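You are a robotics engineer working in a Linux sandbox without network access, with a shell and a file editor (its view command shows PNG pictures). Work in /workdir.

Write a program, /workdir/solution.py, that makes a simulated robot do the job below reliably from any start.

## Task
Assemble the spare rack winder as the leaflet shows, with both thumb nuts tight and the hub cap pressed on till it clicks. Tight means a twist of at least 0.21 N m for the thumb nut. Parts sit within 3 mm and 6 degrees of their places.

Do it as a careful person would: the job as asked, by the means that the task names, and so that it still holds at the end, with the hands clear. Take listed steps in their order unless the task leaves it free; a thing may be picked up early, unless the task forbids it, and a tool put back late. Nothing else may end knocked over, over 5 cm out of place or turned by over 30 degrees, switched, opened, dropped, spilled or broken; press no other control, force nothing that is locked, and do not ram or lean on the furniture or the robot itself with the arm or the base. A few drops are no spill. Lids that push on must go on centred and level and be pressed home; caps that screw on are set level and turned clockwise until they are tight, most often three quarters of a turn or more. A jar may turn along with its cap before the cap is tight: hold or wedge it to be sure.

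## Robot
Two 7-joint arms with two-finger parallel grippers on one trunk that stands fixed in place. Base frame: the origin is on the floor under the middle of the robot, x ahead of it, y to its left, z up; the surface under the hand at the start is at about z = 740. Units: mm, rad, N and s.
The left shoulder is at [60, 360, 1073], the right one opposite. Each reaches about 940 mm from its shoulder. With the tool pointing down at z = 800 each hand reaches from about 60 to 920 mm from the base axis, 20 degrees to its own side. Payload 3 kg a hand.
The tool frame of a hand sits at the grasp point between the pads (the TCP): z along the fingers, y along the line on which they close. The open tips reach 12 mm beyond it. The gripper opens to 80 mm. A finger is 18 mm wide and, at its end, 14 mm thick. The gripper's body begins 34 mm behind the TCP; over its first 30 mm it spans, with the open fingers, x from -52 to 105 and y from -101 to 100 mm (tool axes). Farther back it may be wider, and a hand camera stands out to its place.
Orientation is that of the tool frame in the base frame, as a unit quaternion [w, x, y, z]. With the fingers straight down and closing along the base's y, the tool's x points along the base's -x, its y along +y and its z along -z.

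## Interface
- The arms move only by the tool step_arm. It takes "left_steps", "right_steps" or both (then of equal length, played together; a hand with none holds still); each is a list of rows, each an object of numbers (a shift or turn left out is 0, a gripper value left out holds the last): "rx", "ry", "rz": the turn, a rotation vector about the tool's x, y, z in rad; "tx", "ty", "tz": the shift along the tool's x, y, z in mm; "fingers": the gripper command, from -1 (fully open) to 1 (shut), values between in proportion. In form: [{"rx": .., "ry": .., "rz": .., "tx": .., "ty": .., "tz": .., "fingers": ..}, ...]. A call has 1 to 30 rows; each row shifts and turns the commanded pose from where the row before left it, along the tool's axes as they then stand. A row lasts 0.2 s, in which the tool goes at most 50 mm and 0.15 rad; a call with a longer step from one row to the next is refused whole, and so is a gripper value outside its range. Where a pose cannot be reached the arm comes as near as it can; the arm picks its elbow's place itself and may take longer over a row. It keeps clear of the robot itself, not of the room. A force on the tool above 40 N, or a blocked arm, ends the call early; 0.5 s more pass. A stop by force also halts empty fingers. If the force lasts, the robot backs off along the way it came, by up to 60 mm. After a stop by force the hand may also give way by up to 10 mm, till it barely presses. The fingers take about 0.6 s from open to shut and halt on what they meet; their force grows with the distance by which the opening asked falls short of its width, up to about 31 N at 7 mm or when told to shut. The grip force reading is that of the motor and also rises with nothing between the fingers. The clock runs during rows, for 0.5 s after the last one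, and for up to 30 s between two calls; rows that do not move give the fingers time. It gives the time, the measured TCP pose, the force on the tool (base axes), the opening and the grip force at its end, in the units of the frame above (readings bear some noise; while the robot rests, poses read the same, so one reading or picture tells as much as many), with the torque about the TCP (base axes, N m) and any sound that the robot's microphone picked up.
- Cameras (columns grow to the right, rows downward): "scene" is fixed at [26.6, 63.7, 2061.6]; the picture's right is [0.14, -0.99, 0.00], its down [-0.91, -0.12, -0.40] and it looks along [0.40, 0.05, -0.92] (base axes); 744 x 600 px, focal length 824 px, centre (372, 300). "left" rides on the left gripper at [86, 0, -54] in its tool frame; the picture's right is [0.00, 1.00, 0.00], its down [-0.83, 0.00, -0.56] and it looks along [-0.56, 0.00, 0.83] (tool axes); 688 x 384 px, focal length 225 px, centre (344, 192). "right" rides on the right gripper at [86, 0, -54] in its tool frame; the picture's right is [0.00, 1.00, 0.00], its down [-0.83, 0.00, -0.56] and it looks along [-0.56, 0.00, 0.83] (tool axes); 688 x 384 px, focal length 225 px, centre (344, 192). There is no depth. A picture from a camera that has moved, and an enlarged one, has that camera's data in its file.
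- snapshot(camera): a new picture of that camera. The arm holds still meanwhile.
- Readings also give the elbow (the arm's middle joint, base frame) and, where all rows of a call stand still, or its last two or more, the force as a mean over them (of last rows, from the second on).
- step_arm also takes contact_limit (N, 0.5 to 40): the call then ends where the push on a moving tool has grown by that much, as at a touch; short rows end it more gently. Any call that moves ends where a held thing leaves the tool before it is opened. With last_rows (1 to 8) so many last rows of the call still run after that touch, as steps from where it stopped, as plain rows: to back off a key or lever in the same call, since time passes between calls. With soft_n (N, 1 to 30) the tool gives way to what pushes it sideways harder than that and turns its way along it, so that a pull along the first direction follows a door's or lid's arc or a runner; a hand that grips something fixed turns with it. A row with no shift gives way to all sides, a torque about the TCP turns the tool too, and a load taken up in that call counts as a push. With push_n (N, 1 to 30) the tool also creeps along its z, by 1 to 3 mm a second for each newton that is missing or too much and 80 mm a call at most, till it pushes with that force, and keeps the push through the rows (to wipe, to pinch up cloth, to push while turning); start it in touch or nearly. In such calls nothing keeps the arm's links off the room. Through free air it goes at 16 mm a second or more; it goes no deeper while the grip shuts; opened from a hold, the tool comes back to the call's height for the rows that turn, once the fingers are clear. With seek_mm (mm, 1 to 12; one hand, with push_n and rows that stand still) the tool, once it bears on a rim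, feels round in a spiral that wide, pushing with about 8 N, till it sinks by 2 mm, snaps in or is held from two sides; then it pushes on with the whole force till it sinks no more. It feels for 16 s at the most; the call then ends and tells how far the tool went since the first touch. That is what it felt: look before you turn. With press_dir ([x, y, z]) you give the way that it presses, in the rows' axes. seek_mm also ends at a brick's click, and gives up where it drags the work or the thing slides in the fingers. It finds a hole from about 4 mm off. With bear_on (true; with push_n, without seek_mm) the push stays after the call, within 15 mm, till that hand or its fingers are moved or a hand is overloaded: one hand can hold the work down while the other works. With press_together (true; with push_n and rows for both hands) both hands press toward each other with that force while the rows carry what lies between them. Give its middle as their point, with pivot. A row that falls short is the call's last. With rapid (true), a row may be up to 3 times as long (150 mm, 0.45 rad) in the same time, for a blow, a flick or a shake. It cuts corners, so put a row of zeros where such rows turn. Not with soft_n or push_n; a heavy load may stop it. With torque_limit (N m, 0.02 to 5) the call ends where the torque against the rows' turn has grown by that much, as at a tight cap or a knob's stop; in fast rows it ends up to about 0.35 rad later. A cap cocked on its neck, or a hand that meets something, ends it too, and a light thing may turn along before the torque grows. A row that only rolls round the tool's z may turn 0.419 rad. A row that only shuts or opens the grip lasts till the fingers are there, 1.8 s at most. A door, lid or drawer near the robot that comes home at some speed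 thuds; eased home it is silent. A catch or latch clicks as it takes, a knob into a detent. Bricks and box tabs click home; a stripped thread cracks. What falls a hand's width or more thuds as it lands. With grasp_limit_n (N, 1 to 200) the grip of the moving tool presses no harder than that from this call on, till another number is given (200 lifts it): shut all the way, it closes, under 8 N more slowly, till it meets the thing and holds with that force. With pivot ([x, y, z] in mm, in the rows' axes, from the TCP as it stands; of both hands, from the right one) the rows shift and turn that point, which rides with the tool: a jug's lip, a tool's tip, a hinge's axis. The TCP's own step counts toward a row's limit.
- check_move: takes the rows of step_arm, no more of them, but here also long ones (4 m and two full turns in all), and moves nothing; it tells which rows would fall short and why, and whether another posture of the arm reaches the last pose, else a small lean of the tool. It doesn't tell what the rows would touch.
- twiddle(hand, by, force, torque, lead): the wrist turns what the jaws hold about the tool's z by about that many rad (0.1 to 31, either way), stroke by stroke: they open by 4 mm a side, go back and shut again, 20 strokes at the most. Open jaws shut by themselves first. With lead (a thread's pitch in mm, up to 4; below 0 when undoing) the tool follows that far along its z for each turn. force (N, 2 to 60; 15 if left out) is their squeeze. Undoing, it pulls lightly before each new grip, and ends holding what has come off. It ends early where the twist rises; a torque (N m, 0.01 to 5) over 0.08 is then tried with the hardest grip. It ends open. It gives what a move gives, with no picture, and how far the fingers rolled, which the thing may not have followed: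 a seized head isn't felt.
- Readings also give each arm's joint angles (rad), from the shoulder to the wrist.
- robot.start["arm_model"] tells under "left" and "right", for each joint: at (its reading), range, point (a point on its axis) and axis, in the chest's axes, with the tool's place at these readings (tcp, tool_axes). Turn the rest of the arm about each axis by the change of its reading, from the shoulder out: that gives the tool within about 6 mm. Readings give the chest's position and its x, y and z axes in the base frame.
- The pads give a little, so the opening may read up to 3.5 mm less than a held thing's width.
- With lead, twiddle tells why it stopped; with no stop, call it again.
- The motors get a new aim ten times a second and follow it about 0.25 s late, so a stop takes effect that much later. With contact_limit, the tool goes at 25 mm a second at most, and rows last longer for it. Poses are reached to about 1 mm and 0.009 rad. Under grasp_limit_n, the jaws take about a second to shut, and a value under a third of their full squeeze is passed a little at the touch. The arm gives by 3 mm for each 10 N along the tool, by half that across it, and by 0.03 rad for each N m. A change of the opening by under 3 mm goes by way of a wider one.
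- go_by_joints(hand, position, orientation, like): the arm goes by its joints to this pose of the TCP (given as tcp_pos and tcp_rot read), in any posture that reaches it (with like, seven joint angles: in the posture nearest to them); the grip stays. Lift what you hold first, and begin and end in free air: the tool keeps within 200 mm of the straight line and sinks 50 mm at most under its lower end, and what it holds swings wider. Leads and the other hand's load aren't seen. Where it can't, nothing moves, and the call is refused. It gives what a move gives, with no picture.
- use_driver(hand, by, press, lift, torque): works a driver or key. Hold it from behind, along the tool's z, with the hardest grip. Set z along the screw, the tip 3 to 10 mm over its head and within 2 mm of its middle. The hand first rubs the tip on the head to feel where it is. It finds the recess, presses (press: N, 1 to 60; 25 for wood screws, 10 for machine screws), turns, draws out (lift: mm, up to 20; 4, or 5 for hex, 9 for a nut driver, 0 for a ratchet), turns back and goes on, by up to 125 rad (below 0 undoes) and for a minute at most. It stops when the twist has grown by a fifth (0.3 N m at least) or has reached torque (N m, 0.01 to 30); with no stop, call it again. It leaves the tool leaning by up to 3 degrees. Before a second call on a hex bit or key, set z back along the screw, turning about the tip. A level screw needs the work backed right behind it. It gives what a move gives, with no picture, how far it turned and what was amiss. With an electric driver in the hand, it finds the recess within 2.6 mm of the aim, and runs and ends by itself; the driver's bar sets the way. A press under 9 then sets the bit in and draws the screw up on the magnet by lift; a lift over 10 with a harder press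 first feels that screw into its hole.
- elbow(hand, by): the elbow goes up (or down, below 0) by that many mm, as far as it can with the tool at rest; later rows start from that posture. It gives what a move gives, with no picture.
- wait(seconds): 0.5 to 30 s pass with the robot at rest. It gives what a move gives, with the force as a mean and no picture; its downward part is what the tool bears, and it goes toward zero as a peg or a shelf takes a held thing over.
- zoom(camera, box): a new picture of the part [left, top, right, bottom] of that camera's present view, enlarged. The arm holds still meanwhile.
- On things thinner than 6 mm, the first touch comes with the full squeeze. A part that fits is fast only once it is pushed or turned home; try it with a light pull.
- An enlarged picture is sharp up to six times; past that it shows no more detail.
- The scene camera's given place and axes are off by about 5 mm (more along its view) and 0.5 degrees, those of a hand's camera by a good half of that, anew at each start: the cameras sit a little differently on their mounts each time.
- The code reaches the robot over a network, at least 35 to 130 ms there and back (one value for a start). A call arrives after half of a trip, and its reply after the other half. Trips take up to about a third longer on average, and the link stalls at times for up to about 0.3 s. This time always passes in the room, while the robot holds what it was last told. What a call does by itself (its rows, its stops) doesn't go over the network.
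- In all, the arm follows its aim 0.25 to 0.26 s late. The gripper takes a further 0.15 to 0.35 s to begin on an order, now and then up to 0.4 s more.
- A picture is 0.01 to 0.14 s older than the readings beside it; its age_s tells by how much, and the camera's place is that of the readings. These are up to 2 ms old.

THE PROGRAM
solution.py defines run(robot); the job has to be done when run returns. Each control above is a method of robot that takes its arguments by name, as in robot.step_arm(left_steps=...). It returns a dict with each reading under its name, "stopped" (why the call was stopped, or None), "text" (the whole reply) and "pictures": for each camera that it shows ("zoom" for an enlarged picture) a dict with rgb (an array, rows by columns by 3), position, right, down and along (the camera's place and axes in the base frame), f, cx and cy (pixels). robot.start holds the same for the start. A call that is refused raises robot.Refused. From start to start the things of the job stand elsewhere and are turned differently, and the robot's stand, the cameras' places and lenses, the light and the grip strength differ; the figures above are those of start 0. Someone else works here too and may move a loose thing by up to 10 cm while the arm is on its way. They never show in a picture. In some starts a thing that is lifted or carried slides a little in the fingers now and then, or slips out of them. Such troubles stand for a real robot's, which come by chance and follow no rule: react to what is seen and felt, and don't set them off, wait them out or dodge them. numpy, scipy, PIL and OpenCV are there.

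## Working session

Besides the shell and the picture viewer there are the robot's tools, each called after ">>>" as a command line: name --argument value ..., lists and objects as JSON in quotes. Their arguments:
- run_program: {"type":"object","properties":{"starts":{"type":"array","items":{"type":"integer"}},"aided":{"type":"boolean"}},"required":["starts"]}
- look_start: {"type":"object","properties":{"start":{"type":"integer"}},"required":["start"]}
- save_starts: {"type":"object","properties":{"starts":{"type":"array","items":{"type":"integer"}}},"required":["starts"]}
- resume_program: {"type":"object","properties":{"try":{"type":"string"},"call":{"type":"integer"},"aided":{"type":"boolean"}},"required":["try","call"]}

Start 0 reads:
clock: 0.0
left_tcp_pos: [529.2, 255.5, 1047.6]
left_tcp_rot: [0.0, 0.0, 1.0, 0.0]
left_force: [-0.6, -0.5, 0.5]
left_wrist_torque: [-0.01, 0.01, 0.03]
left_opening: 80.1
left_grip_force: 0.1
left_joint angles: [0.119, -0.173, 0.099, 2.33, 0.021, 0.984, 0.204]
left_elbow: [84.9, 350.3, 1401.2]
right_tcp_pos: [635.5, -158.9, 1025.9]
right_tcp_rot: [0.0, 0.0, 1.0, 0.0]
right_force: [0.0, 0.5, -0.2]
right_wrist_torque: [0.01, 0.01, 0.0]
right_opening: 80.0
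right_grip_force: 0.1
right_joint angles: [0.271, 0.225, 0.07, 1.895, -0.017, 1.023, 0.347]
right_elbow: [203.7, -314.0, 1362.1]
chest position: [0.1, 0.1, 1073.0]
chest axes: [[1.0, 0.0004, 0.0], [-0.0004, 1.0, 0.0], [0.0, 0.0, 1.0]]
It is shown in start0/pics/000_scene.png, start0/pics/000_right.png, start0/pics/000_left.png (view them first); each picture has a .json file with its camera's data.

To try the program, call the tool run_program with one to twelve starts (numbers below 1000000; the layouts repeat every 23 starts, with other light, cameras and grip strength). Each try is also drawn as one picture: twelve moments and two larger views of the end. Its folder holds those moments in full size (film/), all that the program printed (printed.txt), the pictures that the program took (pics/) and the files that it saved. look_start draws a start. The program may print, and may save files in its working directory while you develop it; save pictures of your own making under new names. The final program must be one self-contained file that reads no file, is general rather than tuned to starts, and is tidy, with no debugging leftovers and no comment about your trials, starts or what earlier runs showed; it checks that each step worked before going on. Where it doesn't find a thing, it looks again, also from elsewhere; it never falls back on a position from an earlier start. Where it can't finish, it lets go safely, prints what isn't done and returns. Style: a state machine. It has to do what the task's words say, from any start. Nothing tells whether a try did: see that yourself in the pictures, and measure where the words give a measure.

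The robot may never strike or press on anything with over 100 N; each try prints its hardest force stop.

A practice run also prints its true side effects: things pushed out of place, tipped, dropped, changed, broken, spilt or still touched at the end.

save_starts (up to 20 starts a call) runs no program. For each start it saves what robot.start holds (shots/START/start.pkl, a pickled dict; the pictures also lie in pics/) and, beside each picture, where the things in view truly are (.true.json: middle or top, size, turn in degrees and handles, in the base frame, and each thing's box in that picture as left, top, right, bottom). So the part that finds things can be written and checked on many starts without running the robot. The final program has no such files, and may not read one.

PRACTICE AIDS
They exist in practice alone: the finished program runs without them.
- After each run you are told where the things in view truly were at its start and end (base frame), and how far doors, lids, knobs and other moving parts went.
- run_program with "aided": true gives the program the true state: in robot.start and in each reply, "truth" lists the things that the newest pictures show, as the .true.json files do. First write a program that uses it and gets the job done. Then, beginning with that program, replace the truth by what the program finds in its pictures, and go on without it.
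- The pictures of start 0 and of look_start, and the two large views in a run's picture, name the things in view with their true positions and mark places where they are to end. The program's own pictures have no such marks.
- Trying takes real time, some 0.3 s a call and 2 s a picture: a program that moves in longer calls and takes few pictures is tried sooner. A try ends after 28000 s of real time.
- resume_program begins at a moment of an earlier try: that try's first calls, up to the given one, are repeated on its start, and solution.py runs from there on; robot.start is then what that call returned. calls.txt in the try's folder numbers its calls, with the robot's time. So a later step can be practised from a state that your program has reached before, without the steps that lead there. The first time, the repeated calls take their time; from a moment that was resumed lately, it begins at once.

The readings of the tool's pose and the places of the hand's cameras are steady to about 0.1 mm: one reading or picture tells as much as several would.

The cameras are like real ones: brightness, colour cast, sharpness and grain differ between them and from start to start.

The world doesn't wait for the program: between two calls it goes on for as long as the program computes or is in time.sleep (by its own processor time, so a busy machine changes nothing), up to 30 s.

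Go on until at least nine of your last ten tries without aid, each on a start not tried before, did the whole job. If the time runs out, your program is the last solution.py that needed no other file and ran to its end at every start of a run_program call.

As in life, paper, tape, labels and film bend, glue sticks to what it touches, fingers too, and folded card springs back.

```bash
cd /workdir; ls -laR . | head -50; cat start0/pics/*.json; nproc; free -g; python3 -V; pip list 2>/dev/null
```

```text
.:
total 16
drwxr-xr-x  4 agent agent 4096 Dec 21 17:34 .
drwxr-xr-x 22 root  root  4096 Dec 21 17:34 ..
drwxr-xr-x  2 agent agent 4096 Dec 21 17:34 pics
drwxr-xr-x  3 agent agent 4096 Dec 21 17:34 start0

./pics:
total 8
drwxr-xr-x 2 agent agent 4096 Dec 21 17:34 .
drwxr-xr-x 4 agent agent 4096 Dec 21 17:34 ..

./start0:
total 12
drwxr-xr-x 3 agent agent 4096 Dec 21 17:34 .
drwxr-xr-x 4 agent agent 4096 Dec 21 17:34 ..
drwxr-xr-x 2 agent agent 4096 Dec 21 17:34 pics

./start0/pics:
total 1272
drwxr-xr-x 2 agent agent   4096 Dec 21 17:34 .
drwxr-xr-x 3 agent agent   4096 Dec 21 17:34 ..
-rw-r--r-- 1 agent agent    188 Jan  1  1970 000_left.json
-rw-r--r-- 1 agent agent 361035 Jan  1  1970 000_left.png
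-rw-r--r-- 1 agent agent    194 Jan  1  1970 000_right.json
-rw-r--r-- 1 agent agent 343607 Jan  1  1970 000_right.png
-rw-r--r-- 1 agent agent    194 Jan  1  1970 000_scene.json
-rw-r--r-- 1 agent agent 569745 Jan  1  1970 000_scene.png
{"position": [441.3, 255.6, 1102.4], "right": [-0.0022, 1.0, 0.0], "down": [0.826, 0.0018, 0.5637], "along": [0.5637, 0.0013, -0.826], "f": 224.9, "cx": 344.0, "cy": 192.0, "age_s": 0.032}{"position": [549.7, -158.6, 1080.2], "right": [-0.0019, 1.0, -0.0001], "down": [0.8262, 0.0016, 0.5635], "along": [0.5635, 0.001, -0.8262], "f": 224.9, "cx": 344.0, "cy": 192.0, "age_s": 0.043}{"position": [26.6, 63.7, 2061.6], "right": [0.1355, -0.9908, 0.0], "down": [-0.9085, -0.1242, -0.3991], "along": [0.3954, 0.0541, -0.9169], "f": 824.2, "cx": 372.0, "cy": 300.0, "age_s": 0.081}2
               total        used        free      shared  buff/cache   available
Mem:               3           0           3           0           0           3
Swap:              0           0           0
Python 3.13.15
```

View /workdir/start0/pics/000_scene.png

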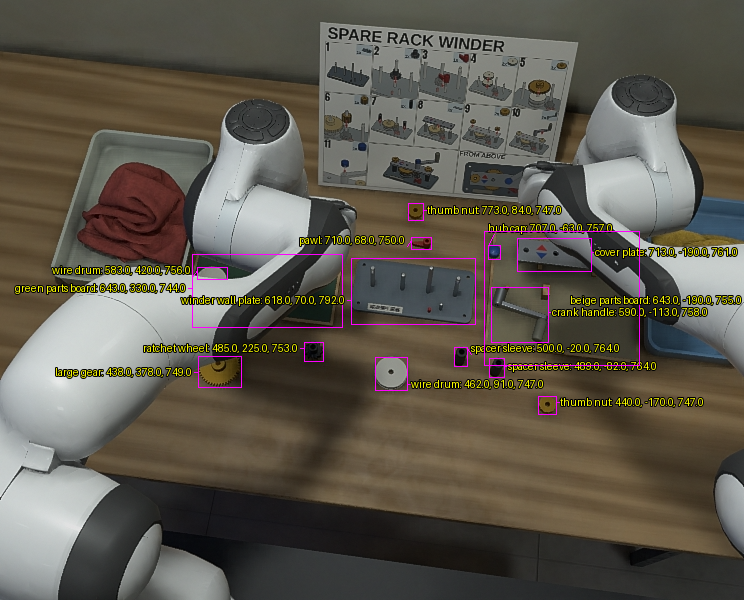

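View /workdir/start0/pics/000_right.png

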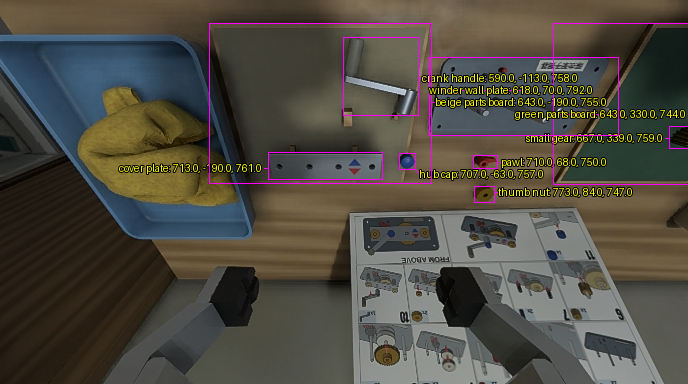

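View /workdir/start0/pics/000_left.png

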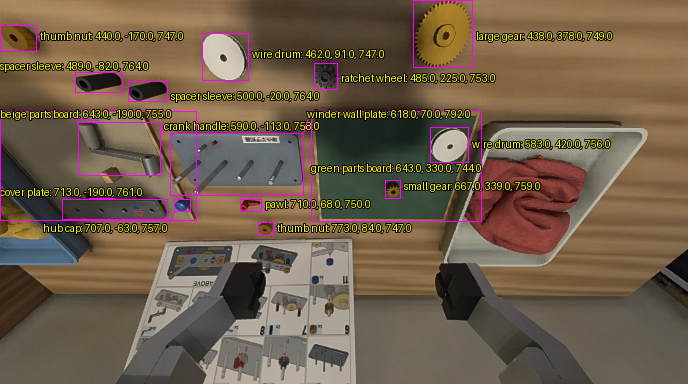

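```bash
cd /workdir; cat > solution.py <<'E'
import numpy as np, pickle
from PIL import Image
def run(robot):
    print(robot.start.keys())
    for k,v in robot.start.items():
        if k!='pictures': print(k, v)
    print([a for a in dir(robot) if not a.startswith('__')])
    def z(name, box):
        r=robot.zoom(camera='scene', box=box)
        p=r['pictures']['zoom']
        print(name, r['text'], {k:v for k,v in p.items() if k!='rgb'}, p['rgb'].shape)
        Image.fromarray(p['rgb']).save('my_%s.png'%name)
    z('all',[310,10,590,210])
    z('a',[315,35,435,135])
    z('b',[400,35,520,135])
    z('c',[460,45,580,145])
    z('d',[315,90,435,190])
    z('e',[400,100,520,200])
    z('f',[450,105,570,205])
    z('plate',[345,235,480,340])
E
python3 -c "import cv2,scipy,numpy;print(cv2.__version__,scipy.__version__,numpy.__version__)"; python3 -c "import matplotlib" ; python3 -c "import torch"; python3 -c "import sklearn"; python3 -c "import mujoco"; which gcc g++
```

```text
4.12.0 1.16.1 2.3.5Traceback (most recent call last):
  File "<string>", line 1, in <module>
    import matplotlib
ModuleNotFoundError: No module named 'matplotlib'
Traceback (most recent call last):
  File "<string>", line 1, in <module>
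    import torch
ModuleNotFoundError: No module named 'torch'
Traceback (most recent call last):
  File "<string>", line 1, in <module>
    import sklearn
ModuleNotFoundError: No module named 'sklearn'
which: no gcc in (/usr/local/sbin:/usr/local/bin:/usr/sbin:/usr/bin:/sbin:/bin)
which: no g++ in (/usr/local/sbin:/usr/local/bin:/usr/sbin:/usr/bin:/sbin:/bin)
```

>>> run_program --starts '[0]' --aided true

```text
start 0: the program ran to its end; ended at 4 s after 8 calls; force stops 0; side effects: none; picture: runs/001_start0/film.png
truly, at the start (base frame, mm): wire drum middle [583.0, 420.0, 756.0], turned -90.0 degrees; wire drum middle [462.0, 91.0, 747.0], turned -70.0 degrees; large gear middle [438.0, 378.0, 749.0], turned 172.0 degrees; ratchet wheel middle [485.0, 225.0, 753.0], turned -115.0 degrees; small gear middle [667.0, 339.0, 759.0], turned 50.0 degrees; pawl middle [710.0, 68.0, 750.0], turned -88.0 degrees; spacer sleeve middle [500.0, -20.0, 764.0], turned 40.0 degrees; spacer sleeve middle [489.0, -82.0, 764.0], turned -28.0 degrees; cover plate middle [713.0, -190.0, 761.0], turned -90.0 degrees; crank handle middle [590.0, -113.0, 758.0], turned -101.0 degrees; thumb nut middle [773.0, 84.0, 747.0], turned 169.0 degrees; thumb nut middle [440.0, -170.0, 747.0], turned -66.0 degrees; hub cap middle [707.0, -63.0, 757.0], turned 68.0 degrees; beige parts board middle [643.0, -190.0, 755.0], turned -90.0 degrees; green parts board middle [643.0, 330.0, 744.0], turned -90.0 degrees; winder wall plate middle [618.0, 70.0, 792.0], turned -90.0 degrees
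truly, at the end (base frame, mm): wire drum middle [583.0, 420.0, 756.0], turned -90.0 degrees; wire drum middle [462.0, 91.0, 747.0], turned -70.0 degrees; large gear middle [438.0, 378.0, 749.0], turned 172.0 degrees; ratchet wheel middle [485.0, 225.0, 753.0], turned -115.0 degrees; small gear middle [667.0, 339.0, 759.0], turned 50.0 degrees; pawl middle [710.0, 68.0, 750.0], turned -88.0 degrees; spacer sleeve middle [500.0, -20.0, 764.0], turned 40.0 degrees; spacer sleeve middle [489.0, -82.0, 764.0], turned -28.0 degrees; cover plate middle [713.0, -190.0, 761.0], turned -90.0 degrees; crank handle middle [590.0, -113.0, 758.0], turned -101.0 degrees; thumb nut middle [773.0, 84.0, 747.0], turned 169.0 degrees; thumb nut middle [440.0, -170.0, 747.0], turned -66.0 degrees; hub cap middle [707.0, -63.0, 757.0], turned 68.0 degrees; beige parts board middle [643.0, -190.0, 755.0], turned -90.0 degrees; green parts board middle [643.0, 330.0, 744.0], turned -90.0 degrees; winder wall plate middle [618.0, 70.0, 792.0], turned -90.0 degrees
[-1.0, -0.0003, 0.0001], [-0.0003, 1.0, 0.0], [-0.0001, 0.0, -1.0]]}}
['Refused', '_answer', '_n', 'start']
all 2.66 times; it has an f, cx and cy of its own {'position': array([  26.6,   63.7, 2061.6]), 'right': array([ 0.1355, -0.9908,  0.    ]), 'down': array([-0.9085, -0.1242, -0.3991]), 'along': array([ 0.3954,  0.0541, -0.9169]), 'f': 2190.1, 'cx': 164.7, 'cy': 797.1, 'age_s': 0.067} (600, 744, 3)
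a 6.00 times; it has an f, cx and cy of its own {'position': array([  26.6,   63.7, 2061.6]), 'right': array([ 0.1355, -0.9908,  0.    ]), 'down': array([-0.9085, -0.1242, -0.3991]), 'along': array([ 0.3954,  0.0541, -0.9169]), 'f': 4945.5, 'cx': 354.0, 'cy': 1590.0, 'age_s': 0.084} (600, 744, 3)
b 6.00 times; it has an f, cx and cy of its own {'position': array([  26.6,   63.7, 2061.6]), 'right': array([ 0.1355, -0.9908,  0.    ]), 'down': array([-0.9085, -0.1242, -0.3991]), 'along': array([ 0.3954,  0.0541, -0.9169]), 'f': 4945.5, 'cx': -156.0, 'cy': 1590.0, 'age_s': 0.097} (600, 744, 3)
c 6.00 times; it has an f, cx and cy of its own {'position': array([  26.6,   63.7, 2061.6]), 'right': array([ 0.1355, -0.9908,  0.    ]), 'down': array([-0.9085, -0.1242, -0.3991]), 'along': array([ 0.3954,  0.0541, -0.9169]), 'f': 4945.5, 'cx': -516.0, 'cy': 1530.0, 'age_s': 0.064} (600, 744, 3)
d 6.00 times; it has an f, cx and cy of its own {'position': array([  26.6,   63.7, 2061.6]), 'right': array([ 0.1355, -0.9908,  0.    ]), 'down': array([-0.9085, -0.1242, -0.3991]), 'along': array([ 0.3954,  0.0541, -0.9169]), 'f': 4945.5, 'cx': 354.0, 'cy': 1260.0, 'age_s': 0.097} (600, 744, 3)
e 6.00 times; it has an f, cx and cy of its own {'position': array([  26.6,   63.7, 2061.6]), 'right': array([ 0.1355, -0.9908,  0.    ]), 'down': array([-0.9085, -0.1242, -0.3991]), 'along': array([ 0.3954,  0.0541, -0.9169]), 'f': 4945.5, 'cx': -156.0, 'cy': 1200.0, 'age_s': 0.044} (600, 744, 3)
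f 6.00 times; it has an f, cx and cy of its own {'position': array([  26.6,   63.7, 2061.6]), 'right': array([ 0.1355, -0.9908,  0.    ]), 'down': array([-0.9085, -0.1242, -0.3991]), 'along': array([ 0.3954,  0.0541, -0.9169]), 'f': 4945.5, 'cx': -456.0, 'cy': 1170.0, 'age_s': 0.041} (600, 744, 3)
plate 5.51 times; it has an f, cx and cy of its own {'position': array([  26.6,   63.7, 2061.6]), 'right': array([ 0.1355, -0.9908,  0.    ]), 'down': array([-0.9085, -0.1242, -0.3991]), 'along': array([ 0.3954,  0.0541, -0.9169]), 'f': 4542.5, 'cx': 148.8, 'cy': 368.9, 'age_s': 0.047} (600, 744, 3)
```

>>> save_starts --starts '[0,1,2,3,4,5,6,7,8,9,10,11]'

```text
shots/0: start.pkl, pics/000_scene.true.json, pics/000_right.true.json, pics/000_left.true.json
shots/1: start.pkl, pics/000_scene.true.json, pics/000_right.true.json, pics/000_left.true.json
shots/2: start.pkl, pics/000_scene.true.json, pics/000_right.true.json, pics/000_left.true.json
shots/3: start.pkl, pics/000_scene.true.json, pics/000_right.true.json, pics/000_left.true.json
shots/4: start.pkl, pics/000_scene.true.json, pics/000_right.true.json, pics/000_left.true.json
shots/5: start.pkl, pics/000_scene.true.json, pics/000_right.true.json, pics/000_left.true.json
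shots/6: start.pkl, pics/000_scene.true.json, pics/000_right.true.json, pics/000_left.true.json
shots/7: start.pkl, pics/000_scene.true.json, pics/000_right.true.json, pics/000_left.true.json
shots/8: start.pkl, pics/000_scene.true.json, pics/000_right.true.json, pics/000_left.true.json
shots/9: start.pkl, pics/000_scene.true.json, pics/000_right.true.json, pics/000_left.true.json
shots/10: start.pkl, pics/000_scene.true.json, pics/000_right.true.json, pics/000_left.true.json
shots/11: start.pkl, pics/000_scene.true.json, pics/000_right.true.json, pics/000_left.true.json
```

```bash
cd /workdir; ls -R runs/001_start0; cat runs/001_start0/printed.txt | cut -c1-6000; cat shots/0/pics/000_scene.true.json; cat runs/001_start0/calls.txt
```

```text
runs/001_start0:
calls.txt
film
film.png
my_a.png
my_all.png
my_b.png
my_c.png
my_d.png
my_e.png
my_f.png
my_plate.png
pics
printed.txt
solution.py

runs/001_start0/film:
00_0s.png
01_0s.png
02_0s.png
03_0s.png
04_0s.png
05_0s.png
06_4s.png
07_4s.png
08_4s.png
09_4s.png
10_4s.png
11_4s.png

runs/001_start0/pics:
000_left.json
000_left.png
000_right.json
000_right.png
000_scene.json
000_scene.png
001_zoom.json
001_zoom.png
002_zoom.json
002_zoom.png
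003_zoom.json
003_zoom.png
004_zoom.json
004_zoom.png
005_zoom.json
005_zoom.png
006_zoom.json
006_zoom.png
007_zoom.json
007_zoom.png
008_zoom.json
008_zoom.png
dict_keys(['stopped', 'text', 'clock', 'left_tcp_pos', 'left_tcp_rot', 'left_force', 'left_wrist_torque', 'left_opening', 'left_grip_force', 'left_joint angles', 'left_elbow', 'right_tcp_pos', 'right_tcp_rot', 'right_force', 'right_wrist_torque', 'right_opening', 'right_grip_force', 'right_joint angles', 'right_elbow', 'chest position', 'chest axes', 'truth', 'pictures', 'arm_model'])
stopped None
text clock: 0.0
left_tcp_pos: [529.2, 255.5, 1047.6]
left_tcp_rot: [0.0, 0.0, 1.0, 0.0]
left_force: [-0.6, -0.5, 0.5]
left_wrist_torque: [-0.01, 0.01, 0.03]
left_opening: 80.1
left_grip_force: 0.1
left_joint angles: [0.119, -0.173, 0.099, 2.33, 0.021, 0.984, 0.204]
left_elbow: [84.9, 350.3, 1401.2]
right_tcp_pos: [635.5, -158.9, 1025.9]
right_tcp_rot: [0.0, 0.0, 1.0, 0.0]
right_force: [0.0, 0.5, -0.2]
right_wrist_torque: [0.01, 0.01, 0.0]
right_opening: 80.0
right_grip_force: 0.1
right_joint angles: [0.271, 0.225, 0.07, 1.895, -0.017, 1.023, 0.347]
right_elbow: [203.7, -314.0, 1362.1]
chest position: [0.1, 0.1, 1073.0]
chest axes: [[1.0, 0.0004, 0.0], [-0.0004, 1.0, 0.0], [0.0, 0.0, 1.0]]
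clock 0.0
left_tcp_pos [529.2, 255.5, 1047.6]
left_tcp_rot [0.0, 0.0, 1.0, 0.0]
left_force [-0.6, -0.5, 0.5]
left_wrist_torque [-0.01, 0.01, 0.03]
left_opening 80.1
left_grip_force 0.1
left_joint angles [0.119, -0.173, 0.099, 2.33, 0.021, 0.984, 0.204]
left_elbow [84.9, 350.3, 1401.2]
right_tcp_pos [635.5, -158.9, 1025.9]
right_tcp_rot [0.0, 0.0, 1.0, 0.0]
right_force [0.0, 0.5, -0.2]
right_wrist_torque [0.01, 0.01, 0.0]
right_opening 80.0
right_grip_force 0.1
right_joint angles [0.271, 0.225, 0.07, 1.895, -0.017, 1.023, 0.347]
right_elbow [203.7, -314.0, 1362.1]
chest position [0.1, 0.1, 1073.0]
chest axes [[1.0, 0.0004, 0.0], [-0.0004, 1.0, 0.0], [0.0, 0.0, 1.0]]
truth [{'name': 'wire drum', 'centre': [583.0, 420.0, 756.0], 'size': [54.0, 54.0, 14.0], 'yaw': -90.0, 'tilt': 0, 'foot_top_z': [749.0, 763.0]}, {'name': 'wire drum', 'centre': [462.0, 91.0, 747.0], 'size': [54.0, 54.0, 14.0], 'yaw': -70.0, 'tilt': 0, 'foot_top_z': [740.0, 754.0]}, {'name': 'large gear', 'centre': [438.0, 378.0, 749.0], 'size': [65.0, 65.0, 19.0], 'yaw': 172.0, 'tilt': 0, 'foot_top_z': [740.0, 759.0]}, {'name': 'ratchet wheel', 'centre': [485.0, 225.0, 753.0], 'size': [30.0, 30.0, 26.0], 'yaw': -115.0, 'tilt': 0, 'foot_top_z': [740.0, 766.0]}, {'name': 'small gear', 'centre': [667.0, 339.0, 759.0], 'size': [23.0, 23.0, 20.0], 'yaw': 50.0, 'tilt': 0, 'foot_top_z': [749.0, 769.0]}, {'name': 'pawl', 'centre': [710.0, 68.0, 750.0], 'size': [35.0, 14.0, 20.0], 'yaw': -88.0, 'tilt': 0, 'foot_top_z': [740.0, 760.0]}, {'name': 'spacer sleeve', 'centre': [500.0, -20.0, 764.0], 'size': [18.0, 18.0, 47.0], 'yaw': 40.0, 'tilt': 0, 'foot_top_z': [740.0, 787.0]}, {'name': 'spacer sleeve', 'centre': [489.0, -82.0, 764.0], 'size': [18.0, 18.0, 47.0], 'yaw': -28.0, 'tilt': 0, 'foot_top_z': [740.0, 787.0]}, {'name':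 'cover plate', 'centre': [713.0, -190.0, 761.0], 'size': [172.0, 44.0, 8.0], 'yaw': -90.0, 'tilt': 0, 'foot_top_z': [757.0, 765.0]}, {'name': 'crank handle', 'centre': [590.0, -113.0, 758.0], 'size': [99.0, 20.0, 70.0], 'yaw': -101.0, 'tilt': 90, 'foot_top_z': [748.0, 769.0]}, {'name': 'thumb nut', 'centre': [773.0, 84.0, 747.0], 'size': [28.0, 28.0, 15.0], 'yaw': 169.0, 'tilt': 0, 'foot_top_z': [740.0, 755.0]}, {'name': 'thumb nut', 'centre': [440.0, -170.0, 747.0], 'size': [28.0, 28.0, 15.0], 'yaw': -66.0, 'tilt': 0, 'foot_top_z': [740.0, 755.0]}, {'name': 'hub cap', 'centre': [707.0, -63.0, 757.0], 'size': [21.0, 21.0, 16.0], 'yaw': 68.0, 'tilt': 0, 'foot_top_z': [749.0, 765.0]}, {'name': 'beige parts board', 'centre': [643.0, -190.0, 755.0], 'size': [260.0, 220.0, 31.0], 'yaw': -90.0, 'tilt': 0, 'foot_top_z': [740.0, 771.0]}, {'name': 'green parts board', 'centre': [643.0, 330.0, 744.0], 'size': [260.0, 220.0, 9.0], 'yaw': -90.0, 'tilt': 0, 'foot_top_z': [740.0, 749.0]}, {'name': 'winder wall plate', 'centre': [618.0, 70.0, 792.0], 'size': [210.0, 100.0, 104.0], 'yaw': -90.0, 'tilt': 0, 'foot_top_z': [740.0, 844.0]}]
arm_model {'left': {'at': [0.11781, -0.17244, 0.09896, 2.32932, 0.02042, 0.98402, 0.20455], 'range': [[-2.86234, 2.86234], [-1.72788, 1.72788], [-2.86234, 2.86234], [0.10472, 3.03687], [-2.86234, 2.86234], [-0.57596, 3.12414], [-3.64774, 2.07694]], 'point': [[60.0, 360.0, 0.0], [60.0, 360.0, 0.0], [6.2, 366.4, 311.3], [85.5, 348.8, 325.4], [443.0, 273.0, 181.5], [443.0, 273.0, 181.5], [529.2, 255.2, 74.5]], 'axis': [[0.0, 0.0, -1.0], [0.1176, 0.9931, 0.0], [0.1704, -0.0202, -0.9852], [0.2137, 0.9768, 0.017], [-0.8155, 0.1688, 0.5537], [0.2027, 0.9792, 0.0], [0.0, 0.0, 1.0]], 'slides': [False, False, False, False, False, False, False], 'tcp': [529.2, 255.2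, -25.5], 'tool_axes': [[-1.0, -0.0005, 0.0], [-0.0005, 1.0, 0.0], [0.0, 0.0, -1.0]]}, 'right': {'at': [0.27122, 0.22445, 0.06912, 1.89508, -0.01798, 1.02259, 0.34767], 'range': [[-2.86234, 2.86234], [-1.72788, 1.72788], [-2.86234, 2.86234], [0.10472, 3.03687], [-2.86234, 2.86234], [-0.57596, 3.12414], [-3.64774, 2.07694]], 'point': [[60.0, -360.0, 0.0], [60.0, -360.0, 0.0], [127.8, -341.2, 308.1], [203.6, -314.2, 289.7], [552.6, -189.2, 160.0], [552.6, -189.2, 160.0], [635.3, -159.2, 53.0]], 'axis': [[0.0, 0.0, 1.0], [-0.2678, 0.9635, 0.0], [0.2145, 0.0596, 0.9749], [-0.3321, 0.9431, 0.0154], [0.8023, 0.291, -0.5211], [-0.3409, 0.9401, 0.0], [-0.0001, 0.0, -1.0]], 'slides': [False, False, False, False, False, False, False], 'tcp': [635.3, -159.2, -47.0], 'tool_axes': [[-1.0, -0.0003, 0.0001], [-0.0003, 1.0, 0.0], [-0.0001, 0.0, -1.0]]}}
['Refused', '_answer', '_n', 'start']
all 2.66 times; it has an f, cx and cy of its own {'position': array([  26.6,   63.7, 2061.6]), 'right': array([ 0.1355, -0.9908,  0.    ]), 'down': array([-0.9085, -0.1242, -0.3991]), 'along': array([ 0.3954,  0.0541, -0.9169]), 'f': 2190.1, 'cx': 164.7, 'cy': 797.1, 'age_s': 0.067} (600, 744, 3)
a 6.00 times; it has an f, cx and cy of its own {'position': array([  26.6,   63.7, 2061.6]), 'right': array([ 0.1355, -0.9908,  0.    ]), 'down': array([-0.9085, -0.1242, -0.3991]), 'along': array([ 0.3954,  0.0541, -0.9169]), 'f': 4945.5, 'cx': 354.0, 'cy': 1590.0, 'age_s': 0.084} (600, 744, 3)
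b 6.00 times; it has an f, cx and cy of its own {'position': array([  26.6,   63.7, 2061.6]), 'right': array([ 0.1355, -0.9908,  0.    ]), 'down': array([-0.9085, -0.1242, -0.3991]), 'along': array([ 0.3954,  0.0541, -0.9169]), 'f': 4945.5, 'cx': -156.0, 'cy': 1590.0, 'age_s': 0.097} (600, 744, 3)
c 6.00 times; it has an f, cx and cy of its own {'position': array([  26.6,   63.7, 2061.6]), 'right': array([ 0.1355, -0.9908,  0.    ]), 'down': array([-0.9085, -0.1242, -0.3991]), 'along': array([ 0.3954,  0.0541, -0.9169]), 'f': 4945.5, 'cx': -516.0, 'cy': 1530.0, 'age_s': 0.064} (600, 744, 3)
d 6.00 times; it has an f, cx and cy of its own {'position': array([  26.6,   63.7, 2061.6]), 'right': array([ 0.1355, -0.9908,  0.    ]), 'down': array([-0.9085, -0.1242, -0.3991]), 'along': array([ 0.3954,  0.0541, -0.9169]), 'f': 4945.5, 'cx': 354.0, 'cy': 1260.0, 'age_s': 0.097} (600, 744, 3)
e 6.00 times; it has an f, cx and cy of its own {'position': array([  26.6,   63.7, 2061.6]), 'right': array([ 0.1355, -0.9908,  0.    ]), 'down': array([-0.9085, -0.1242, -0.3991]), 'along': array([ 0.3954,  0.0541, -0.9169]), 'f': 4945.5, 'cx': -156.0, 'cy': 1200.0, 'age_s': 0.044} (600, 744, 3)
f 6.00 times; it has an f, cx and cy of its own {'position': array([  26.6,   63.7, 2061.6]), 'right': array([ 0.1355, -0.9908,  0.    ]), 'down': array([-0.9085, -0.1242, -0.3991]), 'along': array([ 0.3954,  0.0541, -0.9169]), 'f': 4945.5, 'cx': -456.0, 'cy': 1170.0, 'age_s': 0.041} (600, 744, 3)
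plate 5.51 times; it has an f, cx and cy of its own {'position': array([  26.6,   63.7, 2061.6]), 'right': array([ 0.1355, -0.9908,  0.    ]), 'down': array([-0.9085, -0.1242, -0.3991]), 'along': array([ 0.3954,  0.0541, -0.9169]), 'f': 4542.5, 'cx': 148.8, 'cy': 368.9, 'age_s': 0.047} (600, 744, 3)
{"time_s": 0.0, "things": [{"name": "wire drum", "centre": [583.0, 420.0, 756.0], "size": [54.0, 54.0, 14.0], "yaw": -90.0, "tilt": 0, "foot_top_z": [749.0, 763.0], "box": [197, 267, 227, 279]}, {"name": "wire drum", "centre": [462.0, 91.0, 747.0], "size": [54.0, 54.0, 14.0], "yaw": -70.0, "tilt": 0, "foot_top_z": [740.0, 754.0], "box": [375, 357, 407, 390]}, {"name": "large gear", "centre": [438.0, 378.0, 749.0], "size": [65.0, 65.0, 19.0], "yaw": 172.0, "tilt": 0, "foot_top_z": [740.0, 759.0], "box": [198, 356, 241, 387]}, {"name": "ratchet wheel", "centre": [485.0, 225.0, 753.0], "size": [30.0, 30.0, 26.0], "yaw": -115.0, "tilt": 0, "foot_top_z": [740.0, 766.0], "box": [304, 342, 323, 361]}, {"name": "small gear", "centre": [667.0, 339.0, 759.0], "size": [23.0, 23.0, 20.0], "yaw": 50.0, "tilt": 0, "foot_top_z": [749.0, 769.0]}, {"name": "pawl", "centre": [710.0, 68.0, 750.0], "size": [35.0, 14.0, 20.0], "yaw": -88.0, "tilt": 0, "foot_top_z": [740.0, 760.0], "box": [411, 237, 431, 249]}, {"name": "spacer sleeve", "centre": [500.0, -20.0, 764.0], "size": [18.0, 18.0, 47.0], "yaw": 40.0, "tilt": 0, "foot_top_z": [740.0, 787.0], "box": [454, 347, 467, 366]}, {"name": "spacer sleeve", "centre": [489.0, -82.0, 764.0], "size": [18.0, 18.0, 47.0], "yaw": -28.0, "tilt": 0, "foot_top_z": [740.0, 787.0], "box": [489, 358, 504, 377]}, {"name": "cover plate", "centre": [713.0, -190.0, 761.0], "size": [172.0, 44.0, 8.0], "yaw": -90.0, "tilt": 0, "foot_top_z": [757.0, 765.0], "box": [517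, 238, 591, 271]}, {"name": "crank handle", "centre": [590.0, -113.0, 758.0], "size": [99.0, 20.0, 70.0], "yaw": -101.0, "tilt": 90, "foot_top_z": [748.0, 769.0], "box": [491, 287, 548, 342]}, {"name": "thumb nut", "centre": [773.0, 84.0, 747.0], "size": [28.0, 28.0, 15.0], "yaw": 169.0, "tilt": 0, "foot_top_z": [740.0, 755.0], "box": [408, 203, 423, 220]}, {"name": "thumb nut", "centre": [440.0, -170.0, 747.0], "size": [28.0, 28.0, 15.0], "yaw": -66.0, "tilt": 0, "foot_top_z": [740.0, 755.0], "box": [538, 396, 556, 414]}, {"name": "hub cap", "centre": [707.0, -63.0, 757.0], "size": [21.0, 21.0, 16.0], "yaw": 68.0, "tilt": 0, "foot_top_z": [749.0, 765.0], "box": [488, 245, 500, 259]}, {"name": "beige parts board", "centre": [643.0, -190.0, 755.0], "size": [260.0, 220.0, 31.0], "yaw": -90.0, "tilt": 0, "foot_top_z": [740.0, 771.0], "box": [484, 231, 639, 365]}, {"name": "green parts board", "centre": [643.0, 330.0, 744.0], "size": [260.0, 220.0, 9.0], "yaw": -90.0, "tilt": 0, "foot_top_z": [740.0, 749.0], "box": [192, 254, 342, 327]}, {"name": "winder wall plate", "centre": [618.0, 70.0, 792.0], "size": [210.0, 100.0, 104.0], "yaw": -90.0, "tilt": 0, "foot_top_z": [740.0, 844.0], "box": [351, 258, 475, 324]}]}1 0.1 s zoom
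2 0.7 s zoom
3 1.1 s zoom
4 1.6 s zoom
5 2.1 s zoom
6 2.6 s zoom
7 3.2 s zoom
8 3.7 s zoom
```

View /workdir/runs/001_start0/my_all.png

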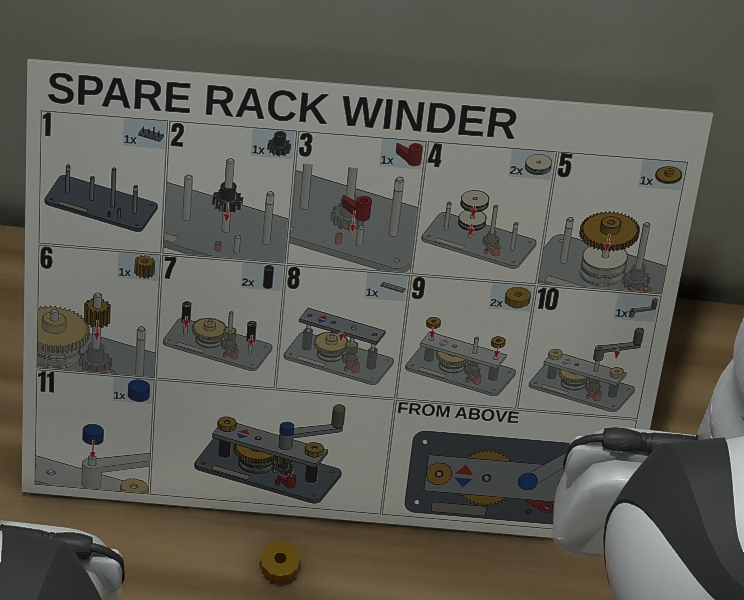

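View /workdir/runs/001_start0/my_a.png

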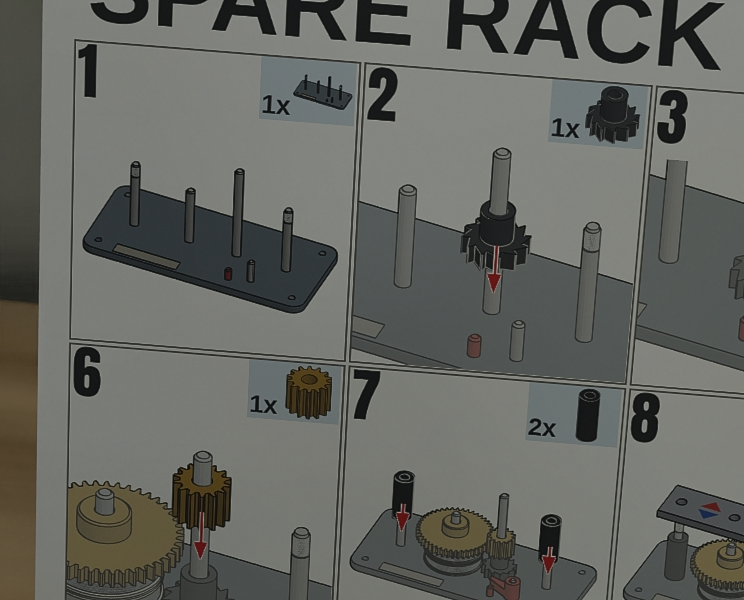

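View /workdir/runs/001_start0/my_c.png

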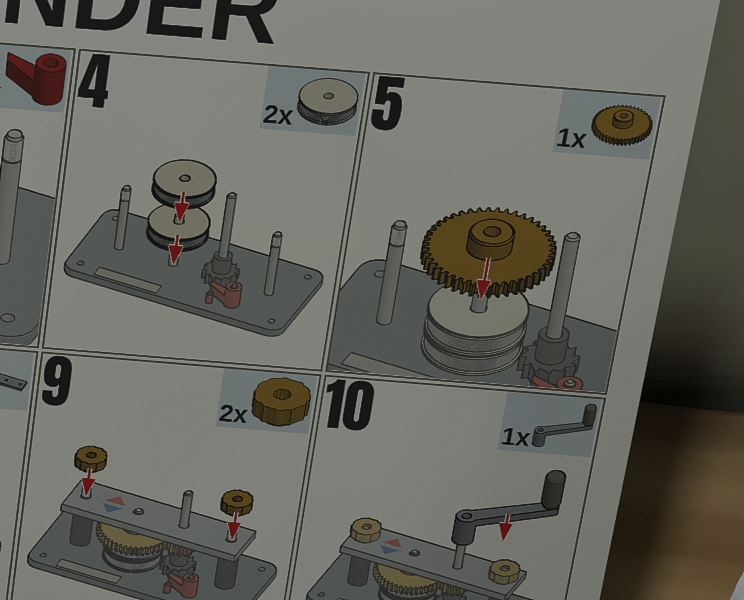

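View /workdir/runs/001_start0/my_d.png

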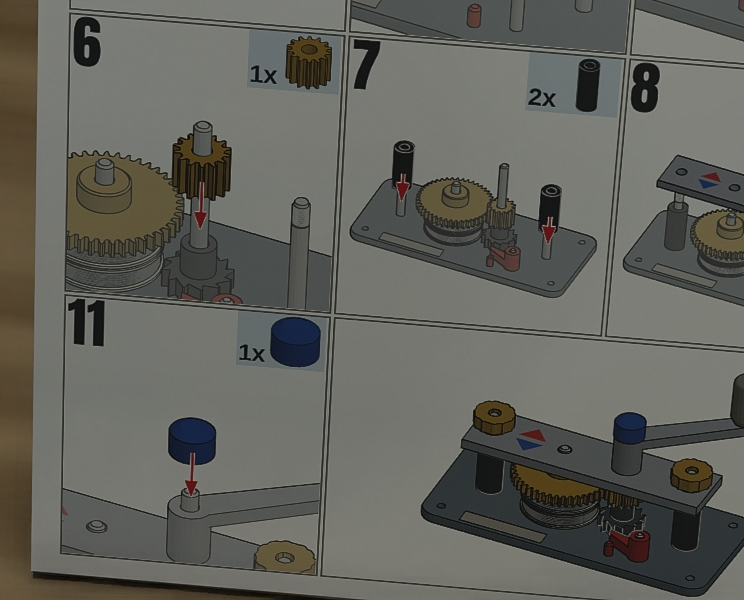

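View /workdir/runs/001_start0/my_f.png

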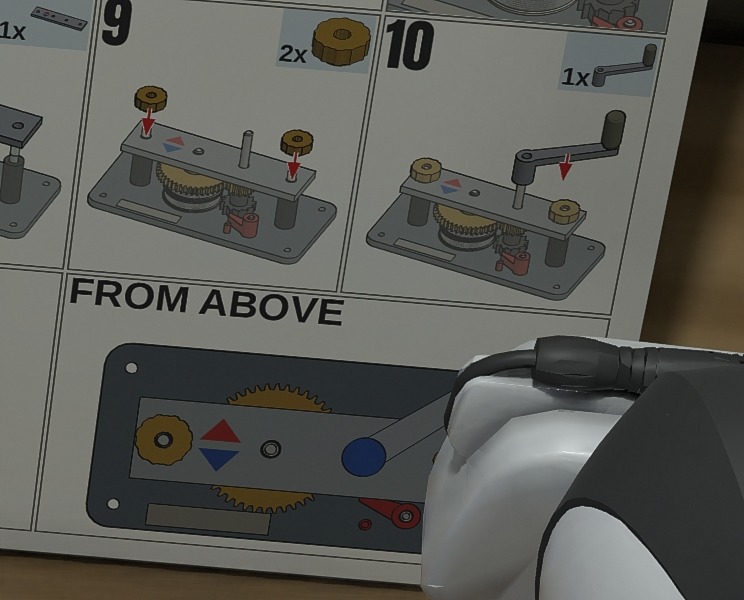

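View /workdir/runs/001_start0/my_plate.png

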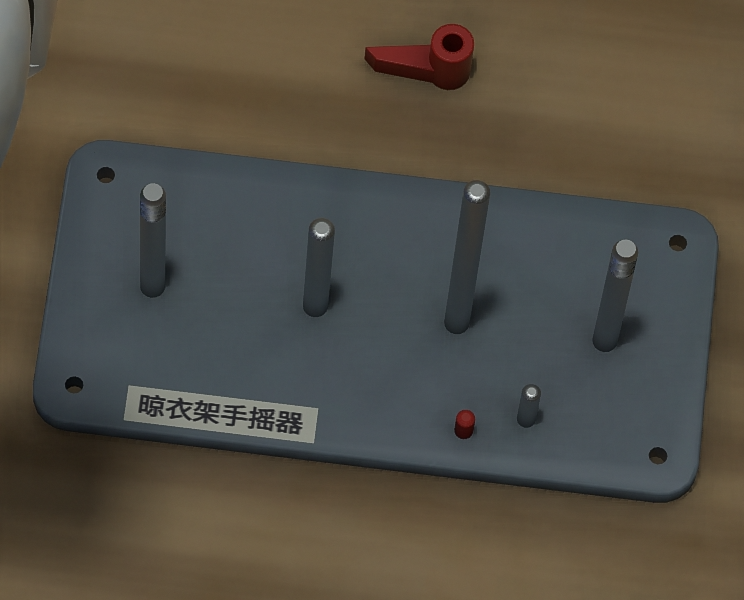

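View /workdir/runs/001_start0/film.png

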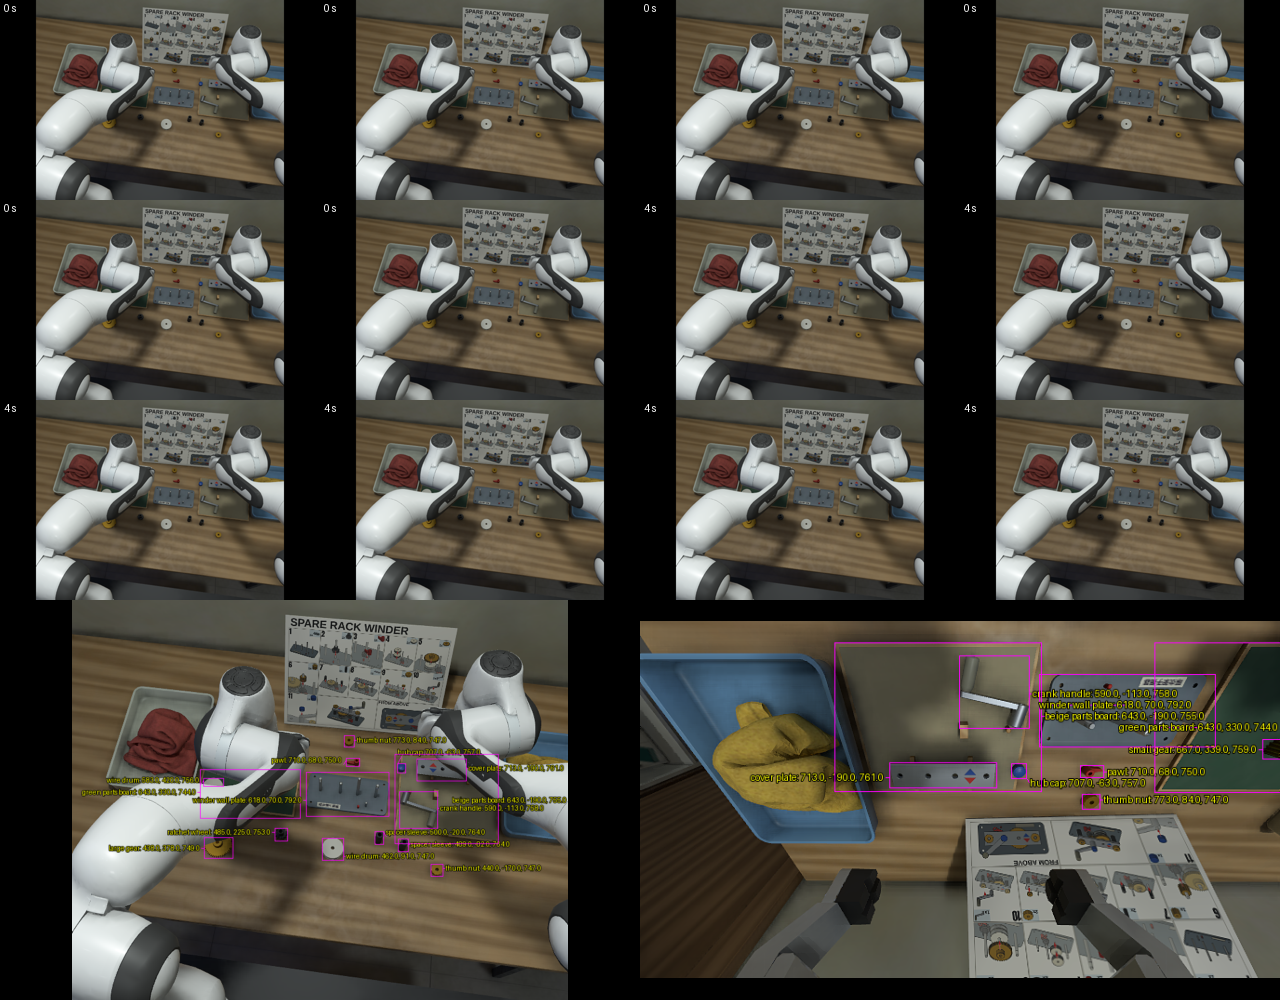

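```bash
cd /workdir; cat > mont.py <<'E'
import sys
from PIL import Image, ImageDraw
def mont(files,out,cols=3,scale=1.0,crop=None):
    ims=[Image.open(f).convert('RGB') if isinstance(f,str) else Image.fromarray(f) for f in files]
    if crop: ims=[i.crop(crop) for i in ims]
    ims=[i.resize((int(i.width*scale),int(i.height*scale)),Image.LANCZOS) for i in ims]
    w=max(i.width for i in ims);h=max(i.height for i in ims)
    M=Image.new('RGB',(w*cols,h*((len(ims)+cols-1)//cols)))
    for k,i in enumerate(ims):
        M.paste(i,((k%cols)*w,(k//cols)*h))
        if isinstance(files[k],str): ImageDraw.Draw(M).text(((k%cols)*w+3,(k//cols)*h+3),files[k][-34:],fill=(255,255,0))
    M.save(out)
if __name__=='__main__':
    mont(sys.argv[4:],sys.argv[1],int(sys.argv[2]),float(sys.argv[3]))
E
mkdir -p v; python3 mont.py v/a.png 3 0.9 shots/{1,2,3,4,5,6}/pics/000_scene.png;  python3 mont.py v/b.png 3 0.9 shots/{7,8,9,10,11,0}/pics/000_scene.png
python3 - <<'E'
import json,pickle
for s in range(12):
    d={}
    for c in ('scene','left','right'):
        for t in json.load(open(f'shots/{s}/pics/000_{c}.true.json'))['things']:
            d[(t['name'],tuple(t['centre']))]=t
    st=pickle.load(open(f'shots/{s}/start.pkl','rb'))
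    print('---',s,len(d),st['left_tcp_pos'],st['right_tcp_pos'],st['chest position'],st['pictures']['scene']['position'],st['pictures']['scene']['f'],st['pictures']['left']['f'])
    for k in sorted(d):
        t=d[k];print('  ',t['name'],t['centre'],t['size'],t['yaw'],t['tilt'],t['foot_top_z'])
E
```

```text
--- 0 16 [529.2, 255.5, 1047.6] [635.5, -158.9, 1025.9] [0.1, 0.1, 1073.0] [  26.6   63.7 2061.6] 824.2 224.9
   beige parts board [643.0, -190.0, 755.0] [260.0, 220.0, 31.0] -90.0 0 [740.0, 771.0]
   cover plate [713.0, -190.0, 761.0] [172.0, 44.0, 8.0] -90.0 0 [757.0, 765.0]
   crank handle [590.0, -113.0, 758.0] [99.0, 20.0, 70.0] -101.0 90 [748.0, 769.0]
   green parts board [643.0, 330.0, 744.0] [260.0, 220.0, 9.0] -90.0 0 [740.0, 749.0]
   hub cap [707.0, -63.0, 757.0] [21.0, 21.0, 16.0] 68.0 0 [749.0, 765.0]
   large gear [438.0, 378.0, 749.0] [65.0, 65.0, 19.0] 172.0 0 [740.0, 759.0]
   pawl [710.0, 68.0, 750.0] [35.0, 14.0, 20.0] -88.0 0 [740.0, 760.0]
   ratchet wheel [485.0, 225.0, 753.0] [30.0, 30.0, 26.0] -115.0 0 [740.0, 766.0]
   small gear [667.0, 339.0, 759.0] [23.0, 23.0, 20.0] 50.0 0 [749.0, 769.0]
   spacer sleeve [489.0, -82.0, 764.0] [18.0, 18.0, 47.0] -28.0 0 [740.0, 787.0]
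   spacer sleeve [500.0, -20.0, 764.0] [18.0, 18.0, 47.0] 40.0 0 [740.0, 787.0]
   thumb nut [440.0, -170.0, 747.0] [28.0, 28.0, 15.0] -66.0 0 [740.0, 755.0]
   thumb nut [773.0, 84.0, 747.0] [28.0, 28.0, 15.0] 169.0 0 [740.0, 755.0]
   winder wall plate [618.0, 70.0, 792.0] [210.0, 100.0, 104.0] -90.0 0 [740.0, 844.0]
   wire drum [462.0, 91.0, 747.0] [54.0, 54.0, 14.0] -70.0 0 [740.0, 754.0]
   wire drum [583.0, 420.0, 756.0] [54.0, 54.0, 14.0] -90.0 0 [749.0, 763.0]
--- 1 16 [508.6, 184.6, 1027.6] [539.5, -284.9, 1044.2] [-0.1, 0.1, 1073.0] [ 160.5 1061.  1607.1] 824.2 224.9
   beige parts board [643.0, -240.0, 755.0] [260.0, 220.0, 31.0] -90.0 0 [740.0, 771.0]
   cover plate [713.0, -240.0, 761.0] [172.0, 44.0, 8.0] -90.0 0 [757.0, 765.0]
   crank handle [756.0, -120.0, 755.0] [99.0, 20.0, 70.0] 148.0 100 [738.0, 772.0]
   green parts board [632.0, 274.0, 744.0] [260.0, 220.0, 9.0] -91.0 0 [740.0, 749.0]
   hub cap [579.0, -344.0, 757.0] [21.0, 21.0, 16.0] 46.0 0 [749.0, 765.0]
   large gear [865.0, 330.0, 749.0] [65.0, 65.0, 19.0] -20.0 0 [740.0, 759.0]
   pawl [391.0, 385.0, 750.0] [35.0, 14.0, 20.0] 36.0 0 [740.0, 760.0]
   ratchet wheel [494.0, 33.0, 753.0] [30.0, 30.0, 26.0] 166.0 0 [740.0, 766.0]
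   small gear [577.0, 207.0, 759.0] [23.0, 23.0, 20.0] -5.0 0 [749.0, 769.0]
   spacer sleeve [380.0, -226.0, 764.0] [18.0, 18.0, 47.0] -119.0 0 [740.0, 787.0]
   spacer sleeve [835.0, -303.0, 764.0] [18.0, 18.0, 47.0] -142.0 0 [740.0, 787.0]
   thumb nut [444.0, -241.0, 747.0] [28.0, 28.0, 15.0] -98.0 0 [740.0, 755.0]
   thumb nut [516.0, 89.0, 747.0] [28.0, 28.0, 15.0] 17.0 0 [740.0, 755.0]
   winder wall plate [618.0, 20.0, 792.0] [210.0, 100.0, 104.0] -90.0 0 [740.0, 844.0]
   wire drum [426.0, 211.0, 747.0] [54.0, 54.0, 14.0] 41.0 0 [740.0, 754.0]
   wire drum [743.0, 90.0, 747.0] [54.0, 54.0, 14.0] -104.0 0 [740.0, 754.0]
--- 2 16 [546.0, 159.8, 1077.9] [582.2, -313.6, 1028.3] [0.1, -0.0, 1073.1] [ 203.8  616.4 1395.3] 706.6 224.9
   beige parts board [643.0, -290.0, 755.0] [260.0, 220.0, 31.0] -90.0 0 [740.0, 771.0]
   cover plate [713.0, -290.0, 761.0] [172.0, 44.0, 8.0] -90.0 0 [757.0, 765.0]
   crank handle [522.0, -291.0, 754.0] [99.0, 20.0, 70.0] 5.0 92 [737.0, 772.0]
   green parts board [643.0, 230.0, 744.0] [260.0, 220.0, 9.0] -90.0 0 [740.0, 749.0]
   hub cap [545.0, -237.0, 757.0] [21.0, 21.0, 16.0] -11.0 0 [749.0, 765.0]
   large gear [756.0, 298.0, 758.0] [65.0, 65.0, 19.0] 134.0 16 [736.0, 780.0]
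   pawl [520.0, -77.0, 750.0] [35.0, 14.0, 20.0] -46.0 0 [740.0, 760.0]
   ratchet wheel [652.0, 111.0, 762.0] [30.0, 30.0, 26.0] -20.0 0 [749.0, 775.0]
   small gear [552.0, 214.0, 759.0] [23.0, 23.0, 20.0] 153.0 0 [749.0, 769.0]
   spacer sleeve [479.0, -368.0, 764.0] [18.0, 18.0, 47.0] 11.0 0 [740.0, 787.0]
   spacer sleeve [723.0, -402.0, 773.0] [18.0, 18.0, 47.0] 116.0 0 [749.0, 796.0]
   thumb nut [731.0, 40.0, 747.0] [28.0, 28.0, 15.0] 145.0 0 [740.0, 755.0]
   thumb nut [823.0, -288.0, 747.0] [28.0, 28.0, 15.0] 163.0 0 [740.0, 755.0]
   wire drum [406.0, 176.0, 747.0] [54.0, 54.0, 14.0] -83.0 0 [740.0, 754.0]
   wire drum [527.0, 287.0, 754.0] [54.0, 54.0, 14.0] -46.0 17 [736.0, 773.0]Traceback (most recent call last):
  File "<stdin>", line 10, in <module>
KeyError: 'size'
```

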